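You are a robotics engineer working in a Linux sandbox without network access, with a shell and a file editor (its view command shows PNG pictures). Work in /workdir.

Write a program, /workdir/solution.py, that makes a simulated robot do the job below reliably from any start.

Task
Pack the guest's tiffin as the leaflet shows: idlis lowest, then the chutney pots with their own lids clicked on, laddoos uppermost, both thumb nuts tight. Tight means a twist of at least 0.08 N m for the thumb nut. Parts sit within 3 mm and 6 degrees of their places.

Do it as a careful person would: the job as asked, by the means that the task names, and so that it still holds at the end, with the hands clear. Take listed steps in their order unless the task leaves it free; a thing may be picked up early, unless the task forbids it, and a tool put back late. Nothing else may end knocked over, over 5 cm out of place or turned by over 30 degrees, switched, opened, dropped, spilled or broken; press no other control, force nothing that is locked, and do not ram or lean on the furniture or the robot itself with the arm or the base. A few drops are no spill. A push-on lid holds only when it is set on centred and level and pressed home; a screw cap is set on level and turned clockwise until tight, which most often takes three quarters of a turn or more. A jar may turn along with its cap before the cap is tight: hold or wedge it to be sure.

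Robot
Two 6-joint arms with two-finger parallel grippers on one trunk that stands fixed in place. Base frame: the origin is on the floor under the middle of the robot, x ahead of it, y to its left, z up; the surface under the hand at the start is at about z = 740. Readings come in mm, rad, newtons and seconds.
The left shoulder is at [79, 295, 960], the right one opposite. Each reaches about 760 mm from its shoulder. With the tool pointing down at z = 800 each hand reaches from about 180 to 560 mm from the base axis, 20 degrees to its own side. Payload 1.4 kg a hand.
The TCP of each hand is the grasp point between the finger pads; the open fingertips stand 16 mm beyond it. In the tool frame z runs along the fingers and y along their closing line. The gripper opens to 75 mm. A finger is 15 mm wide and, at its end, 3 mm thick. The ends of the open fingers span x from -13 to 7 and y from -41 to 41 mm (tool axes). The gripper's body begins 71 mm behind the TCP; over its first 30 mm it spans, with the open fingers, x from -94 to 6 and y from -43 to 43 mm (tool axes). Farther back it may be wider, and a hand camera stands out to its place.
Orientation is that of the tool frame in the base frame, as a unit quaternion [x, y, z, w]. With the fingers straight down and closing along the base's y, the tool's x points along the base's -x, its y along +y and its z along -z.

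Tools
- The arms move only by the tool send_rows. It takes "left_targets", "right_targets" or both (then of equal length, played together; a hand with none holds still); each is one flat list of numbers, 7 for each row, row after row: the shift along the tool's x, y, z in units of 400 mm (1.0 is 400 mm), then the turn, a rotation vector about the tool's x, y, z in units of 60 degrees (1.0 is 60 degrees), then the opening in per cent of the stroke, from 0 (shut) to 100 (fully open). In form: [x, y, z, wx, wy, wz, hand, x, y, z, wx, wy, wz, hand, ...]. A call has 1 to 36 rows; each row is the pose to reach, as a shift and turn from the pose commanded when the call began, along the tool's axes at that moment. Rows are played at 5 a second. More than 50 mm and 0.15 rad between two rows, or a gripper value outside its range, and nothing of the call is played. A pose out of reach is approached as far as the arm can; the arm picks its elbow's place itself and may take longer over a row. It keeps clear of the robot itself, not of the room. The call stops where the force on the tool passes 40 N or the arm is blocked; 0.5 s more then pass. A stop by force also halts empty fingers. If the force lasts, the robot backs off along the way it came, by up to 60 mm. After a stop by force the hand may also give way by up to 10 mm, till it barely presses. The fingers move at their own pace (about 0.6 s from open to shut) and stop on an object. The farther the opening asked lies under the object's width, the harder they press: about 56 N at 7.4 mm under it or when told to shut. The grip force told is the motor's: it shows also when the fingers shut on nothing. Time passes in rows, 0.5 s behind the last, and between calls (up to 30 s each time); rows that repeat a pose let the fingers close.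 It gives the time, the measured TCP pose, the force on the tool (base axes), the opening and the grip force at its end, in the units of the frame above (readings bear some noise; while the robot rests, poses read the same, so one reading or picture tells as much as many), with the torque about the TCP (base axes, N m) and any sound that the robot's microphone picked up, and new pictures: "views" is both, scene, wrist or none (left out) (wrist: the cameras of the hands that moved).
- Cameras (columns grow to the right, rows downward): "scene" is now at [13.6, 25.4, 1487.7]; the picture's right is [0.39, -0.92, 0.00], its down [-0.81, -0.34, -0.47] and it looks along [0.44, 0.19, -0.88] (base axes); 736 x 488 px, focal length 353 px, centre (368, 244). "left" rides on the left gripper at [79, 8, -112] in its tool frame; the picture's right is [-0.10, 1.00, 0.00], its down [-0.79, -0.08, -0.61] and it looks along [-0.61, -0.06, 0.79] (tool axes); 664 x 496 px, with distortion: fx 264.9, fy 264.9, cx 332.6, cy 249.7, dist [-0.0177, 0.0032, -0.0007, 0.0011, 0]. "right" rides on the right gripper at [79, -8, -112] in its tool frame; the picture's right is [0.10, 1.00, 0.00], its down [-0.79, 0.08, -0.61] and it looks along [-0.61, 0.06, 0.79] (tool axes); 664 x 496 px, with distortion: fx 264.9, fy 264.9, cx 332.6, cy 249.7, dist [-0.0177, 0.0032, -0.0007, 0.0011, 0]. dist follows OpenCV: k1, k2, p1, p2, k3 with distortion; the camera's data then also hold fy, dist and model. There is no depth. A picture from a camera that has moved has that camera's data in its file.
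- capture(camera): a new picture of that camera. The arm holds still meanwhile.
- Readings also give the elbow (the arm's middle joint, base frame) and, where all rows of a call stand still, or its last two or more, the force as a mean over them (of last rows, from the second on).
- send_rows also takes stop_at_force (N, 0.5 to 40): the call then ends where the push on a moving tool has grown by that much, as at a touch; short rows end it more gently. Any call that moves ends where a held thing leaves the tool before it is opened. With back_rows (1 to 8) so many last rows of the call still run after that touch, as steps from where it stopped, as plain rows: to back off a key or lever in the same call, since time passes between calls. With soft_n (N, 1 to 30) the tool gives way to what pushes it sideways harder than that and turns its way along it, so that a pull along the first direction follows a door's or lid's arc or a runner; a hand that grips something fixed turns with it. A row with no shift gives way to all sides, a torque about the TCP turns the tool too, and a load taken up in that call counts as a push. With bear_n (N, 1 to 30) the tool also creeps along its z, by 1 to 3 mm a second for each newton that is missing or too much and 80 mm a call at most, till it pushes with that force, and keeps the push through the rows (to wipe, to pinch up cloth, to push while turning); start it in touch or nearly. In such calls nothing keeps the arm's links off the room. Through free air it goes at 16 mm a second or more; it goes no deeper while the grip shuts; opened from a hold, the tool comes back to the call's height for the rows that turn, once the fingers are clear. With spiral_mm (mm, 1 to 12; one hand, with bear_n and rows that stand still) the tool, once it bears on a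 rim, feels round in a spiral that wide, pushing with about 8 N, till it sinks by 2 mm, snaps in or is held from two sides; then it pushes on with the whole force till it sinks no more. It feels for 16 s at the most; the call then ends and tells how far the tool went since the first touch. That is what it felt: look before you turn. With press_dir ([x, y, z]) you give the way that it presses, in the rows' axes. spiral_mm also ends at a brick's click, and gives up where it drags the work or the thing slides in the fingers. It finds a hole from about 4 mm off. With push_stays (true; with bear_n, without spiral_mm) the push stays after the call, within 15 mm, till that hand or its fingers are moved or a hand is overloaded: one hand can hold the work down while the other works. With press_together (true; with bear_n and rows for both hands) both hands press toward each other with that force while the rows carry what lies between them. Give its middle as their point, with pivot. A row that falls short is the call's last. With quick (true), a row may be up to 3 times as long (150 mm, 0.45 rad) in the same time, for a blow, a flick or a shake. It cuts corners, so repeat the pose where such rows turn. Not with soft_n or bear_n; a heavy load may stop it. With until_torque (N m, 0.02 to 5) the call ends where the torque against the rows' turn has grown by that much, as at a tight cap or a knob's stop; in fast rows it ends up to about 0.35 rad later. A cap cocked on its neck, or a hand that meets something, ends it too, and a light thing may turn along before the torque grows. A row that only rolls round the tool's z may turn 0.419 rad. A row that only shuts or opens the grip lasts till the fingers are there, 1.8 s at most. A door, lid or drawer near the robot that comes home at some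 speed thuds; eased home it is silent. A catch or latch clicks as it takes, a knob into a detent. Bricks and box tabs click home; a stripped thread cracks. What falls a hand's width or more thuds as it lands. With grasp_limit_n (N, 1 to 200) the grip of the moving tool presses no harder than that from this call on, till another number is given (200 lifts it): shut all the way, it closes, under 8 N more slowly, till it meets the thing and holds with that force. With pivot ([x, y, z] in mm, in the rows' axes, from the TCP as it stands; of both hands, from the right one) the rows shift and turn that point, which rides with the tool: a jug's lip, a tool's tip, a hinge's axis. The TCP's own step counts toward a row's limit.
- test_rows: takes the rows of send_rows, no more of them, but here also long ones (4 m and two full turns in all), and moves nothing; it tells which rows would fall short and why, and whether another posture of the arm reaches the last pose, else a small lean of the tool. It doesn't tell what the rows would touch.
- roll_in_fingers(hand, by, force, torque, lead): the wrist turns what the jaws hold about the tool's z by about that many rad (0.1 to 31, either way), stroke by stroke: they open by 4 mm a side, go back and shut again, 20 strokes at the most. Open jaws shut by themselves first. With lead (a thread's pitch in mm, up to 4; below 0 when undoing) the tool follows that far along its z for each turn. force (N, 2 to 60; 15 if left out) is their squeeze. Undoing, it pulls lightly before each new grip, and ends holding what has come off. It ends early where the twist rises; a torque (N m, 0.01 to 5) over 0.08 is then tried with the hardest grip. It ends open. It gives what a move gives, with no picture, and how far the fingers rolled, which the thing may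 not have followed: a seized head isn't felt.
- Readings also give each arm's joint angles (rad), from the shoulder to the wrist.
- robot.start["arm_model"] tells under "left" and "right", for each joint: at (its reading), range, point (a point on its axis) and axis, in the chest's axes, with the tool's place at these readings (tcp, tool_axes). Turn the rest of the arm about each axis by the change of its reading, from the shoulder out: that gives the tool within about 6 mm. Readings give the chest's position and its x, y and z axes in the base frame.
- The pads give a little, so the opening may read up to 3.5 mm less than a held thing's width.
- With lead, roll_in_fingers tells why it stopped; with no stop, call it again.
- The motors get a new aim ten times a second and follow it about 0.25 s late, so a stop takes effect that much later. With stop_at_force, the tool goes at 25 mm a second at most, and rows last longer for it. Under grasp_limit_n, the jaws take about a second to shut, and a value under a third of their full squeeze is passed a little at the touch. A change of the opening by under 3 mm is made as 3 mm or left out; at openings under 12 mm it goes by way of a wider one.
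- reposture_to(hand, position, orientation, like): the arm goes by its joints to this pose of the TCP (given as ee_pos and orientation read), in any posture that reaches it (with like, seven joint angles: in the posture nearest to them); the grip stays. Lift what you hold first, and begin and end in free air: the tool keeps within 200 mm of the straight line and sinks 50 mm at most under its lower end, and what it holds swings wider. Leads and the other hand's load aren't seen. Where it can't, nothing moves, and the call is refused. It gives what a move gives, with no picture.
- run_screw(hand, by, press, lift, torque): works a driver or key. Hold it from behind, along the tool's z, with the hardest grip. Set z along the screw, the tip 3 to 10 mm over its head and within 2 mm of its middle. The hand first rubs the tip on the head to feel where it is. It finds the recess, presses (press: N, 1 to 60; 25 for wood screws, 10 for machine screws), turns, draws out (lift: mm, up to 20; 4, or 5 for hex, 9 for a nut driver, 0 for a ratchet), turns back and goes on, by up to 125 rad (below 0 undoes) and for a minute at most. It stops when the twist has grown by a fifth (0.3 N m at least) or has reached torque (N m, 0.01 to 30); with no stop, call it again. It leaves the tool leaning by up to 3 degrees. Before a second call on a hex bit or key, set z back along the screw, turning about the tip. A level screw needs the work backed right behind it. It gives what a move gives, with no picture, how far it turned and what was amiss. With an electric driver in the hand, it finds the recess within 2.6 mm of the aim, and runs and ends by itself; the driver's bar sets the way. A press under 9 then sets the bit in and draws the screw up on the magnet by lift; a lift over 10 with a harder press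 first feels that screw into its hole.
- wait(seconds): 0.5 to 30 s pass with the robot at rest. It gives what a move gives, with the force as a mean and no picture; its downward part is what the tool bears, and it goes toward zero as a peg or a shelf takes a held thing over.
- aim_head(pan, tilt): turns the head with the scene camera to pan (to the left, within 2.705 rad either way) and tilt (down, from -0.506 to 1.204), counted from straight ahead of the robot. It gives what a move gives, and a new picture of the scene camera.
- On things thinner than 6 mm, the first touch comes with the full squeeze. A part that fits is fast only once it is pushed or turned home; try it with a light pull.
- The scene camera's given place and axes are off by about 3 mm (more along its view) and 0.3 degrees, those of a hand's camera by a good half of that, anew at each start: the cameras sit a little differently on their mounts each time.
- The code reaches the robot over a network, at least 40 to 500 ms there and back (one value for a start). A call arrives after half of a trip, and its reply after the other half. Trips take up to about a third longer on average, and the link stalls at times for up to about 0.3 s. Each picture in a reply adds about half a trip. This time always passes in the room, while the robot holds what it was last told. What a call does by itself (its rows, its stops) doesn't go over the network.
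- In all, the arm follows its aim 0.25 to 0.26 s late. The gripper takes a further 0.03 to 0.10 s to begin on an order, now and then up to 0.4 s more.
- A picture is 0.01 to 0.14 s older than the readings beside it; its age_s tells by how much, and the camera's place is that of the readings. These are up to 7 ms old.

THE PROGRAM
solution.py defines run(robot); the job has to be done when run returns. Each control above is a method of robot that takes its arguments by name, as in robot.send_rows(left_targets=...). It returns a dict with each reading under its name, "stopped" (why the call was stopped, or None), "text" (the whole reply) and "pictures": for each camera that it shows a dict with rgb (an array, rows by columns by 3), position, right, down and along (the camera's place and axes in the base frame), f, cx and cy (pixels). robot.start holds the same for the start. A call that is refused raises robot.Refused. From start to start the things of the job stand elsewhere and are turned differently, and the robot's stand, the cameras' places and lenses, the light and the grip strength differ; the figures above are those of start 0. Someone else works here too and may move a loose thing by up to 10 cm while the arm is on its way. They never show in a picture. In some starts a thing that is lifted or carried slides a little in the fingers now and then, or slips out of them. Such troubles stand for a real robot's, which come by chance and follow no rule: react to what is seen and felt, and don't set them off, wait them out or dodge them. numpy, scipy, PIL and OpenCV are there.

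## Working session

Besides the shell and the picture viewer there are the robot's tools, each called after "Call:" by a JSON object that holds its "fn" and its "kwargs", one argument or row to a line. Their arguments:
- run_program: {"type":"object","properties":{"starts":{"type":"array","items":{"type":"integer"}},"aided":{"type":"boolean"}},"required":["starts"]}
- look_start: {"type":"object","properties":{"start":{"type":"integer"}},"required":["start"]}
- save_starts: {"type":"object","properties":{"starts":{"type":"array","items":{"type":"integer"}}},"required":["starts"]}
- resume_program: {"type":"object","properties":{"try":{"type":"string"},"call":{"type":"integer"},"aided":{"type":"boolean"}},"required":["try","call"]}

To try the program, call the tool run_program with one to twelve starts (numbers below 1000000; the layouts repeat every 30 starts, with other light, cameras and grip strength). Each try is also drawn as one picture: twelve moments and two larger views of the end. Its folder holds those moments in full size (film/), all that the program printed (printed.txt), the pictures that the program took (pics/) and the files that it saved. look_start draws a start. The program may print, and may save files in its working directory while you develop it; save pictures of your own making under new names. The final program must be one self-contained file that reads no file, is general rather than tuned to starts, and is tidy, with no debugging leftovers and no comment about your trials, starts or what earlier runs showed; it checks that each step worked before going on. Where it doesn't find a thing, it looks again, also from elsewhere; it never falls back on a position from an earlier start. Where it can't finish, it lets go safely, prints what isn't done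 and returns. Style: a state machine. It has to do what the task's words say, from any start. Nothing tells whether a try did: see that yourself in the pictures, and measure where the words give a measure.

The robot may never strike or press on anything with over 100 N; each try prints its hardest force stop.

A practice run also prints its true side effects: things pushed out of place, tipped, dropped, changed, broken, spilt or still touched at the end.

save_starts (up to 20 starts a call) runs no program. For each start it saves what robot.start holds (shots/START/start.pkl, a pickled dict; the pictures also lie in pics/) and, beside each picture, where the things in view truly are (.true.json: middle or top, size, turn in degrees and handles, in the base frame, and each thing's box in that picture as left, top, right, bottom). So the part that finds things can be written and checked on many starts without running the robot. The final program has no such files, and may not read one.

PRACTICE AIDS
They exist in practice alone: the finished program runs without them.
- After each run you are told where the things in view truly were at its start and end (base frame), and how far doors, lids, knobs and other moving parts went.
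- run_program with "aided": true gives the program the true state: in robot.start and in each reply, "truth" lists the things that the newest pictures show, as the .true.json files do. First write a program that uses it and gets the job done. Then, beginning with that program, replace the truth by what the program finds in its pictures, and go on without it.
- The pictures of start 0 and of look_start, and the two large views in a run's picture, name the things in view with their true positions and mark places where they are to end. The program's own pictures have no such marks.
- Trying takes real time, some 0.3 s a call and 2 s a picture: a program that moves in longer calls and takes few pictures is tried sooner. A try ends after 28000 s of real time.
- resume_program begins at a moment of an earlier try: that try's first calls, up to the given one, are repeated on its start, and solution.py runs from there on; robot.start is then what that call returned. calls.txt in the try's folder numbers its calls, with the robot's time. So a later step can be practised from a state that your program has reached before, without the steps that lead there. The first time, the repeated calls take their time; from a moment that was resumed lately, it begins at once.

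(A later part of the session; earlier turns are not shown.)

```bash
cd /workdir && wc -l src/*.py && cat src/09_skills.py src/10_job.py
```

```text
   184 src/01_geometry.py
   207 src/03_shapes.py
   328 src/04_vision.py
   183 src/05_belief.py
   432 src/06_world.py
   403 src/07_planning.py
   173 src/08_arm.py
   295 src/09_skills.py
   328 src/10_job.py
  2533 total
# ------------------------------------------------------------------ handling

FINGERTIPS = np.array([[0, 20, 10.0], [0, -20, 10.0]])
# Height of the underside of a part's holes above its foot.
HOLES_AT = {TIN: EAR_TOP - 3, LID: LID_TOP - 3, HANDLE: 0.0}
TIGHT = 0.15    # N m
# Where a hole is sought, in turn, if it is not where it seems: along the line of sight, across it, and turned (degrees).
PROBES = ((0, 0, 0), (1.6, 0, 0), (-1.6, 0, 0), (0.8, 1.4, 1), (-0.8, -1.4, -1), (-0.8, 1.4, -1), (0.8, -1.4, 1),
          (3.2, 0, 0), (-3.2, 0, 0))


def marks_of(kind):
    """Two points of a part that tell how well it lies."""
    x = ROD_X if kind.skin is None else 0.0
    return np.array([[x, 0, HOLES_AT.get(kind, 0.0)], [-x, 0, HOLES_AT.get(kind, 0.0)]])


class Worker(Arm):
    """What one hand can do with the parts.  Goals are functions, as every picture moves them a little."""

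    def sight(self, thing):
        """Makes sure that a thing is still where the hand is heading."""
        before = thing.pose()
        if thing not in self.look() and thing.loose and thing.exposed > 0.45:
            thing.doubted = True
            raise Setback("the %s is not to be seen" % thing.kind.name)
        moved = twist_between(before, thing.pose())
        if norm(moved[3:]) > 10 or (thing.kind.skin is None and norm(moved[:3]) > 10 * DEG):
            raise Setback("the %s has moved" % thing.kind.name)

    def grips(self, kind):
        width = GRIPS[kind].width
        return max(0.5 * width, width - 9, 1.8) < self.width < width + 6

    def load_marks(self):
        return carry(self.load.local, marks_of(self.load.kind))

    def pick(self, thing, grasp):
        kind, grip, packed = thing.kind, GRIPS[thing.kind], not thing.loose

        def goal(back):
            tool = thing.pose() @ grasp
            return shifted(tool, back * (UP if packed else -tool[:3, 2]))

        self.set_fingers(grip.width + (SNUG if packed else grip.gap), rows=1)
        self.go(hover_over(thing.pose() @ grasp, not packed))
        self.sight(thing)
        near = kind.height - grip.height + grip.depth + 4
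        self.slide(goal(near), 10)
        self.sight(thing)
        self.settle(goal(near), FINGERTIPS, 2.0)
        self.slide(goal(0))
        if self.settle(goal(0), FINGERTIPS, 1.0 if packed else 1.5) > 3:
            raise Setback("the fingers do not get down to the %s" % kind.name)
        self.set_fingers(0, grip.force, 3)
        if not self.grips(kind):
            raise Setback("the fingers missed the %s" % kind.name)
        in_hand = inverse(self.pose()) @ thing.pose()
        thing.pinch = carry(in_hand, pinch_of(kind, grasp)) * [1, 0, 1]
        self.load = thing
        thing.reset(self.tool, shifted(in_hand, thing.pinch - carry(in_hand, pinch_of(kind, grasp))), np.zeros(6))
        thing.loosen(spread(2.5, 4.0, 1.0, 1.2) if kind.skin is None else spread(0.8, 0, 0.8, 1.0), thing.pinch)
        self.play([self.burdened(self.command, share) for share in (0.5, 1.0)])
        self.slide(shifted(self.pose(), 14 * UP))
        self.watch()
        if packed:
            self.rise()

    def watch(self, sliding=1.0):
        """Measures how the load sits in the fingers; gives all that was seen."""
        thing = self.load
        if not self.grips(thing.kind):
            raise Setback("the %s has slipped out" % thing.kind.name)
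        thing.jolt(0.2 * sliding)
        for frame in self.world.of_kind(FRAME):
            frame.jolt(0.04)
        return self.look()

    def bring_over(self, base, target):
        """Carries the load over the pose target() on a base; gives the tool's pose for each height above that."""
        thing, clutter = self.load, Clutter(self.world)
        placed = plan_place(self, clutter, thing.kind, target(), thing.local)[1]
        if placed is None:
            raise Setback("the %s cannot be put in as it is held" % thing.kind.name)
        variant, planned = inverse(target()) @ placed, target()

        def goal(height):
            return shifted(target() @ variant @ inverse(thing.local), height * UP)

        self.go(goal(rise_over(clutter, planned)))
        seen, tiffin = self.watch(2.0), self.world.tiffin()
        if base and not set(tiffin) & set(seen) and not set(tiffin) & set(self.watch()):
            tiffin[0].doubted = True
            raise Setback("the tiffin is not to be seen")
        if norm(target()[:3, 3] - planned[:3, 3]) > 10:
            return self.bring_over(base, target)
        return goal

    def probing(self, goal, ahead, across, turn):
        """A goal that is a little off, as seen from the camera."""
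        def aim(height):
            tool = goal(height)
            foot = carry(tool, self.load.local[:3, 3])
            sight = unit((foot - carry(tool, self.camera.local[:3, 3])) * [1, 1, 0])
            R = rot_z(turn * DEG)
            return pose(R, foot - R @ foot + ahead * sight + across * np.cross(UP, sight)) @ tool
        return aim

    def line_up(self, goal, height, tolerance):
        """Brings the load exactly over its place."""
        if self.slide(goal(height + 1), 10)["stopped"] or self.miss(goal(height), FINGERTIPS) > 10:
            raise Setback("something is in the way of the %s" % self.load.kind.name)
        for _ in range(3):
            self.watch(0.4)
            if self.miss(goal(height), self.load_marks()) < 1.3 * tolerance:
                return
            self.settle(goal(height), self.load_marks(), tolerance, 3)

    def height_over(self, target):
        """How far the highest mark of the load still is above its place."""
        marks = marks_of(self.load.kind)
        return (carry(self.load.pose(), marks) - carry(target(), marks))[:, 2].max()

    def let_go(self, base, wider):
        """Opens the fingers and rises clear."""
        self.play([self.burdened(self.command, share) for share in (-0.5, -1.0)])
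        thing, self.load = self.load, None
        grip = GRIPS[thing.kind]
        self.set_fingers(max(self.width, grip.width) + wider, rows=3)
        thing.put_on(base)
        self.slide(shifted(self.pose(), (thing.kind.height - grip.height + grip.depth + 12) * UP))

    def set_down(self, base, target):
        """Puts the load on the table or into a tin."""
        over, grip = self.bring_over(base, target), GRIPS[self.load.kind]
        inward = unit((base.pose() - target())[:3, 3] * [1, 1, 0]) if base else np.zeros(3)

        def goal(height):
            return shifted(over(height), np.clip(height / 10, grip.short, 2.5) * inward)

        for height in (92, 44, 6) if base else (12,):
            if height + 8 < self.height_over(target):
                self.line_up(goal, height, 1.2 if height > 10 and base else 0.8 if base else 2.5)
        self.slide(goal(0))
        self.settle(goal(-0.3), self.load_marks(), 0.8 if base else 2.0, 3)
        if base and self.height_over(target) > grip.early + 4:
            raise Setback("something is in the way of the %s" % self.load.kind.name)
        self.let_go(base, SNUG if base else 12)

    def thread(self, frame, target):
        """Lowers the load with its holes over the rods."""
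        thing = self.load
        over = self.bring_over(frame, target)
        entry = carry(frame.pose(), ROD_TOP * UP)[2] - carry(target(), marks_of(thing.kind))[:, 2].mean()
        within = entry - 12
        for attempt, probe in enumerate(PROBES[:1] + PROBES):
            goal = self.probing(over, *probe)
            if attempt % 3 == 1 and thing.doubted:
                self.measure_aside(goal(entry + 25))
            self.line_up(goal, entry + 4, 0.5)
            self.slide(goal(within), 2.5)
            self.watch()
            if self.height_over(target) < entry - 5:
                break
        else:
            raise Setback("the %s does not go onto the rods" % thing.kind.name)
        for height in np.linspace(within, 4, 2 + int(within / 60))[1:] if within > 10 else []:
            self.slide(goal(height), 8)
            self.watch()
        self.slide(goal(-1), 3)
        self.watch()
        for radius in (3, 5, 7):
            if self.height_over(target) > 2.5 and not thing.doubted:
                self.jiggle(radius)
                self.watch()
        self.let_go(frame, 10)

    def measure_aside(self, over):
        """Holds the load over the bare table for a moment, where steel shows well."""
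        self.slide(over, 10)
        aside = plan_backdrop(self, self.world, over)
        if aside is not None:
            self.go(aside)
            self.watch(3.0)
            self.go(over)

    def snap_on(self, pot, target):
        """Sets a lid on its pot and presses it home."""
        goal = self.bring_over(pot, target)
        for height in (30, 10):
            self.line_up(goal, height, 0.6)
        self.slide(goal(-1), 2)
        self.settle(goal(0), self.load_marks(), 0.8, 2)
        self.set_fingers(0, 28)
        start, foot = self.command, self.load_marks()[0]
        for low, high in itertools.pairwise((0, 13, 18, 23, 28, 33)):
            reply = self.play([self.bearing(start, force, foot) for force in [*np.linspace(low, high, 7)[1:], high]])
            if "snap" in reply["text"] or reply["stopped"]:
                break
        if not reply["stopped"]:
            self.play([self.bearing(start, force, foot) for force in np.linspace(high, 0, 7)])
        if "snap" not in reply["text"]:
            self.slide(goal(35))
            raise Setback("the %s does not click on" % self.load.kind.name)
        cap = self.load
        self.let_go(pot, 5)
        self.world.join(pot, cap)

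    def start_nut(self, frame, target):
        """Sets a nut on the end of its rod, where it sinks to the first turn of the thread."""
        over, self.load.turns = self.bring_over(frame, target), 0.0
        for attempt, probe in enumerate(PROBES):
            goal = self.probing(over, *probe)
            self.line_up(goal, NUT_SINKS + 4, 0.5)
            self.slide(goal(-2), 2)
            for radius in (0, 3):
                if radius:
                    self.jiggle(radius)
                self.watch(0.4)
                if self.height_over(target) < 0.4 * NUT_SINKS + 0.1 * attempt:
                    self.settle(goal(-0.5), self.load_marks(), 0.8, 2)
                    return self.let_go(frame, NUT_PLAY)
        raise Setback("the nut does not go onto its rod")

    def screw(self, nut, stroke):
        """Turns a nut, stroke by stroke, until it is tight; false if it spins without taking on its thread."""
        def poses():
            return [shifted(tool, nut.pose()[:3, 3]) for tool in stroke]

        self.set_fingers(GRIPS[NUT].width + NUT_PLAY, rows=1)
        self.go(shifted(poses()[0], 45 * UP))
        self.find_tiffin(nut)
        self.slide(shifted(poses()[0], 14 * UP), 10)
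        self.settle(shifted(poses()[0], 14 * UP), FINGERTIPS, 1.5, 3)
        self.slide(poses()[0])
        stops = 0
        while nut.turns < NUT_TURNS + 3.5:
            self.look()
            self.settle(poses()[0], FINGERTIPS, 1.2, 2)
            turned, stopped = self.twist(nut, poses())
            stops = stops + 1 if stopped else 0
            if stopped and stops > 1 and nut.turns > NUT_TURNS - 1.5:
                break
            if stops > 4 or (turned < 5 * DEG and not stopped):
                raise Setback("the nut is stuck above its seat")
            self.travel([[self.pose(), *poses()[min(round(turned / (10 * DEG)), len(stroke) - 1)::-1]]], 40)
        self.slide(shifted(self.pose(), 35 * UP))
        return stops > 1

    def twist(self, nut, poses):
        """Makes one stroke; gives its angle, and whether it ended because the twist rose to TIGHT."""
        self.set_fingers(0, 24 if nut.turns < NUT_TURNS + 1 else 45)
        if not self.grips(NUT):
            raise Setback("the fingers missed the nut")
        start = yaw_of(self.pose())
        stopped = self.travel([poses], 40, until_torque=TIGHT)["stopped"]
        turned = wrap(start - yaw_of(self.pose()) - 2.8) + 2.8
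        self.set_fingers(GRIPS[NUT].width + NUT_PLAY)
        nut.turns += turned / (2 * np.pi)
        nut.local = shifted(nut.local, -np.clip(nut.local[2, 3] - NUT_SEAT, 0, LEAD * abs(turned) / (2 * np.pi)) * UP)
        nut.belief.loosen(nut, spread(0, 0, 0, 0.1))
        nut.parent.jolt(0.3)
        return turned, "torque" in (stopped or "")

    def find_tiffin(self, nut):
        """Makes sure that the tiffin still stands where the hand is heading."""
        before, tiffin = nut.pose(), self.world.tiffin()
        if not {nut, *tiffin} & set(self.look()):
            tiffin[0].doubted = True
            raise Setback("the tiffin is not to be seen")
        if norm(nut.pose()[:3, 3] - before[:3, 3]) > 10:
            raise Setback("the tiffin has moved")

    def drag(self, thing, tool, shift):
        """Draws a flat thing over the table with the shut fingertips."""
        def goal(height):
            return shifted(thing.pose() @ tool, height * UP)

        self.set_fingers(0, 10)
        self.go(goal(35))
        self.sight(thing)
        self.slide(goal(5))
        self.settle(goal(5), [SHUT_TIP], 1.5)
        self.slide(goal(0), 2)
        lag, start = twist_between(self.reading_for(goal(0)), self.command), goal(0)
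        shares = np.r_[0, 0, 0, np.linspace(0, 1, 20), 1, 1]
        forces = np.r_[3, 6, np.full(22, 8), 0]
        self.play([self.bearing(nudged(self.reading_for(shifted(start, share * shift)), lag), force, SHUT_TIP)
                   for share, force in zip(shares, forces)])
        thing.local = shifted(thing.local, shift)
        thing.jolt(2.0)
        self.slide(shifted(self.pose(), 40 * UP))
        self.look()


# ------------------------------------------------------------------ the job

PATIENCE = 8        # setbacks that one step may take, and as many detours
DETOUR_COST = 6.0   # of setting a thing down on the way to take it better


@dataclass(eq=False)
class Step:
    """One picture of the leaflet: a part goes to `place`, in the axes of the part that `base` brought."""
    kind: Kind
    base: "Step" = None
    place: np.ndarray = None
    thing: Thing = None
    done: bool = False
    setbacks: int = 0
    detours: int = 0
    retakes: int = 0

    @property
    def inside(self):
        return self.base is not None and self.base.kind is TIN

    def target(self):
        return self.place if self.base is None else self.base.thing.pose() @ self.place

    def astray(self):
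        """Whether the part lies off its place, by a measure that grows milder each time it is taken up again."""
        off = self.thing.local[:3, 3] - self.place[:3, 3]
        allowed = (2.4 if self.inside else 2.8) + 0.4 * self.retakes
        return max(norm(off[:2]), abs(off[2])) > allowed or (self.kind.skin is None and tilt_of(self.thing.local) > 3 * DEG)


def leaflet():
    steps = [frame := Step(FRAME)]

    def add(kind, base, z, radius=0.0, degrees=0):
        steps.append(Step(kind, base, pose(np.eye(3), radius * heading(degrees * DEG) + z * UP)))
        return steps[-1]

    tin = add(TIN, frame, TIN_SEAT)
    for degrees in (210, 330, 90):
        add(IDLI, tin, TIN_FLOOR, IDLI_RING, degrees)
    tin = add(TIN, frame, TIN_SEAT + TIN_PITCH)
    pots = [add(kind, tin, TIN_FLOOR, POT_RING, degrees) for kind, degrees in zip(POTS, (90, 270))]
    for kind, pot in zip(CAPS, pots):
        add(kind, pot, CAP_SEAT)
    tin = add(TIN, frame, TIN_SEAT + 2 * TIN_PITCH)
    for degrees in (45, 135, 225, 315):
        add(LADDOO, tin, TIN_FLOOR, LADDOO_RING, degrees)
    add(LID, frame, TIN_SEAT + 3 * TIN_PITCH)
    add(HANDLE, frame, NUT_SEAT - STRIP_TOP)
    for degrees in (0, 180):
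        add(NUT, frame, ROD_TOP - NUT_SINKS, ROD_X, degrees)
    return steps


@dataclass
class Move:
    """Bringing one thing to a step's place, or else to a spot on the table."""
    arm: Worker
    thing: Thing
    grasp: np.ndarray
    spot: np.ndarray = None


HEAD_VIEWS = ((0.55, 0.95), (-0.15, 1.0))
# x, y, yaw and pitch (degrees) from which each hand looks over its side of the table.
OVERVIEWS = {"left": ((400, 330, 0, 12), (380, 420, 25, 16), (330, 300, 75, 8), (330, 250, -80, 8), (400, 60, -35, 24)),
             "right": ((400, -200, 10, 12), (340, -260, -70, 8), (330, -200, 95, 8), (400, -20, 35, 24), (300, -80, 20, 0))}


class Job:
    """The state machine.  Each state is a method that does its work and returns the next state.

    survey -> choose -> fetch -> put_in -> check -> choose ... -> tighten -> finish
    choose may also lead to search, to drag, or by fetch to set_aside; a setback leads to recover.
    """

    def __init__(self, robot):
        self.robot, self.world = robot, World()
        self.arms = [Worker(robot, self.world, side) for side in SIDES]
        self.head = Head(self.world)
        self.steps = leaflet()
        first, second = self.steps[-2:]
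        self.loose_nuts = [first, second, first]    # the first is tried once more when both bear
        self.arm = self.move = None

    @property
    def step(self):
        return next((step for step in self.steps if not step.done), next(iter(self.loose_nuts), None))

    def run(self):
        state = self.survey
        while state is not None:
            state = self.attempt(state)

    def attempt(self, state):
        try:
            return state()
        except Exception as setback:
            print("Setback:", setback)
            step = self.step or self.steps[-1]
            step.setbacks += 1
            return self.recover if step.setbacks < PATIENCE + 3 else self.finish

    def use(self, arm):
        """Gets the other hand out of the way."""
        for self.arm in self.arms:
            if self.arm is not arm:
                self.arm.park()
        self.arm = arm
        return arm

    def look_from_head(self, least=SURE):
        self.use(None)
        for pan, tilt in HEAD_VIEWS:
            picture = self.head.picture(self.robot.aim_head(pan=pan, tilt=tilt))
            self.world.follow(picture, self.head.camera)
            self.world.discover(picture, self.head.camera, self.world.unaccounted(), least)
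            yield picture

    def look_from_hand(self, arm, least=SURE):
        for x, y, yaw, pitch in OVERVIEWS[arm.side]:
            view = pose(tool_axes(yaw * DEG, pitch * DEG), [x, y, 960])
            if Clutter(self.world).gap_at(view, arm.shape()) > 10:
                self.use(arm).go(view)
                yield arm.look(least)

    def supply(self):
        """The things that could serve the present step."""
        if self.step.thing in self.world.things:
            return [self.step.thing]
        used = [step.thing for step in self.steps if step.done]
        spare = [thing for thing in self.world.of_kind(self.step.kind) if thing not in used]
        return [thing for thing in spare if not thing.loose] or [thing for thing in spare if not thing.doubted]

    def ready(self):
        """Whether it is known where the frame and a part for the present step are."""
        return self.supply() and self.steps[0].thing not in self.world.unaccounted()

    def plan(self, things, place, spot=None):
        """Picks the best hand, thing and grasp for filling a place, if there is any; gives each hand's plan."""
        plans = sorted((Transfer(arm, self.world, things, place) for arm in self.arms),
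                       key=lambda plan: plan.cost + 0.5 * plan.hand.parked)
        self.move = plans[0].thing and Move(plans[0].hand, plans[0].thing, plans[0].grasp, spot)
        return plans

    def put_aside(self, things, *reaches):
        """Plans to bring one of these things to a free spot in reach of a group of hands; the first groups are better."""
        self.step.detours += 1
        thing = things[0]
        for hands in reaches:
            for spot in plan_aside(self.world, hands, thing, self.steps[0].place):
                if self.plan(things, spot, spot)[0].cost < 15:
                    return self.fetch
        cost, tool, spot, arm = min(((*plan_drag(arm, self.world, thing), arm) for arm in self.arms), key=lambda plan: plan[0])
        if tool is None:
            thing.failed_grasps.clear()
            if thing.loose and thing.kind is not FRAME:
                self.world.lose(thing)
            raise Setback("neither hand can take the %s" % thing.kind.name)
        self.move = Move(arm, thing, tool, spot)
        return self.drag

    # -------------------------------------------------------------- states

    def survey(self):
        """Finds the parts and the room, and calibrates both hands against them."""
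        for arm in self.arms:
            arm.find_fingers(Picture(self.robot.start["pictures"][arm.side]))
        for picture in self.look_from_head():
            self.world.room.take_in(picture, self.head.camera.pose())
        self.world.room.work_out(self.world.things)
        for arm in self.arms[::-1]:
            list(self.look_from_hand(arm))
        self.world.room.work_out(self.world.things)
        return self.search if self.world.unaccounted() else self.choose

    def search(self):
        """Looks again, and from elsewhere, for what is missing."""
        for least in (SURE, TRUSTED):
            for _ in itertools.chain(self.look_from_head(least), *(self.look_from_hand(arm, least) for arm in self.arms)):
                if not self.world.unaccounted():
                    return self.choose
            if self.ready():
                return self.choose
            for thing in self.world.of_kind(self.step.kind):
                if thing.doubted and thing.loose:
                    self.world.lose(thing)
        self.step.setbacks += 2
        raise Setback("the %s is nowhere to be seen" % self.step.kind.name)

    def choose(self):
        """Plans the next move."""
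        step, self.move = self.step, None
        if step is None or max(step.setbacks, step.detours) >= PATIENCE:
            return self.finish
        if step.done:
            return self.tighten
        if not self.ready():
            return self.search
        if step.kind is FRAME:
            step.thing = self.supply()[0]
            step.place, in_the_way = plan_stand(self.world, self.arms, step.thing)
            if in_the_way:
                return self.put_aside(in_the_way[:1], self.arms, self.arms[:1], self.arms[1:])
            if np.allclose(step.place[:3, 3], step.thing.pose()[:3, 3]):
                step.thing.align_with(step.place)
                step.done = True
                return self.choose
        plans = self.plan(self.supply(), step.target())
        if self.move and (plans[0].cost < DETOUR_COST or step.detours > 1 or not self.move.thing.loose):
            return self.fetch
        handiest = min(plans, key=Transfer.ideal_cost)
        if self.move and plans[0].cost < handiest.ideal_cost() + DETOUR_COST:
            return self.fetch
        return self.put_aside(self.supply(), [handiest.hand], self.arms)

    def drag(self):
        move = self.move
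        self.use(move.arm).drag(move.thing, move.grasp, move.spot[:3, 3] - move.thing.pose()[:3, 3])
        return self.choose

    def fetch(self):
        move = self.move
        move.thing.failed_grasps.append((move.arm, move.thing.pose() @ move.grasp))
        self.use(move.arm).pick(move.thing, move.grasp)
        move.thing.failed_grasps.clear()
        return self.put_in if move.spot is None else self.set_aside

    def set_aside(self):
        self.arm.set_down(None, lambda: self.move.spot)
        self.arm.look()
        return self.choose

    def put_in(self):
        step, arm = self.step, self.arm
        base = step.base and step.base.thing
        if step.kind in HOLES_AT:
            arm.thread(base, step.target)
        elif step.kind in CAPS:
            arm.snap_on(base, step.target)
            step.done, step.base.done = True, False     # the pot is looked at anew, as pressing may have shifted it
        elif step.kind is NUT:
            arm.start_nut(base, step.target)
        else:
            arm.set_down(base, step.target)
        step.thing = self.move.thing
        return self.check

    def check(self):
        """Looks whether the part rests at its place, and those beside it still at theirs; any other is taken up again."""
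        step, arm = self.step, self.arm
        seen = step.thing in arm.look()
        arm.rise()
        mates = [other for other in self.steps if other.done and other.inside and other.base is step.base]
        for mate in mates:
            mate.thing.put_on(mate.base.thing)
        seen |= arm.inspect(step.thing)
        if not seen and step.thing.exposed > 0.5 and step.kind not in (FRAME, HANDLE):
            self.world.lose(step.thing)
            raise Setback("the %s is not where it was put" % step.kind.name)
        if step.kind.skin is None:
            step.thing.align_with(step.place)
        step.done = True
        for other in mates + [step] * (seen and step.base is not None):
            if other.astray():
                print("Setback: the %s does not sit right" % other.kind.name)
                other.done, other.retakes, other.setbacks = False, other.retakes + 1, other.setbacks + 1
        if step.done and step.base is not None and not step.inside:
            step.thing.seat(step.place)
        return self.choose

    def tighten(self):
        step = self.step
        seat = step.target()[:3, 3] + (NUT_SEAT - step.place[2, 3]) * UP
        stroke, arm = max(((plan_stroke(arm, Clutter(self.world, [step.thing]), seat), arm) for arm in self.arms),
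                          key=lambda plan: len(plan[0]))
        if len(stroke) < 3:
            raise Setback("neither hand has room to turn the nut")
        if not self.use(arm).screw(step.thing, stroke):
            step.done = False
            raise Setback("the nut does not take on its thread")
        self.loose_nuts.remove(step)
        return self.choose

    def recover(self):
        """Gets the hand free, and finds out how things stand."""
        arm = self.arm
        if arm is None:
            return self.choose
        if arm.load is not None and arm.grips(arm.load.kind):
            arm.rise()
            arm.watch(3.0)
            spots = plan_aside(self.world, [arm], arm.load, self.steps[0].place)
            self.move = Move(arm, arm.load, None, spots[self.step.setbacks % len(spots)])
            return self.set_aside
        if arm.load is not None:
            self.world.lose(arm.load)
            arm.load = None
        arm.set_fingers(arm.width + 5 if arm.opening < arm.width - 1 else arm.opening)
        arm.rise()
        arm.look()
        if self.move and self.move.thing.loose and self.move.thing in self.world.things:
            arm.inspect(self.move.thing)
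        for tin in [step.thing for step in self.steps if step.kind is TIN and step.done][-1:]:
            if self.world.missing:
                arm.inspect(tin)
        return self.search if self.world.unaccounted() else self.choose

    def finish(self):
        """Lets go of everything, clears the hands away and tells what is not done."""
        for arm in self.arms:
            try:
                if arm.load is not None and arm.grips(arm.load.kind):
                    arm.lower_and_open()
                arm.park()
            except Exception as setback:
                print("Setback:", setback)
        for step in self.steps:
            if not step.done:
                print("Not done: putting in the", step.kind.name)
        for _ in set(self.loose_nuts):
            print("Not done: tightening a thumb nut")


def run(robot):
    Job(robot).run()
```

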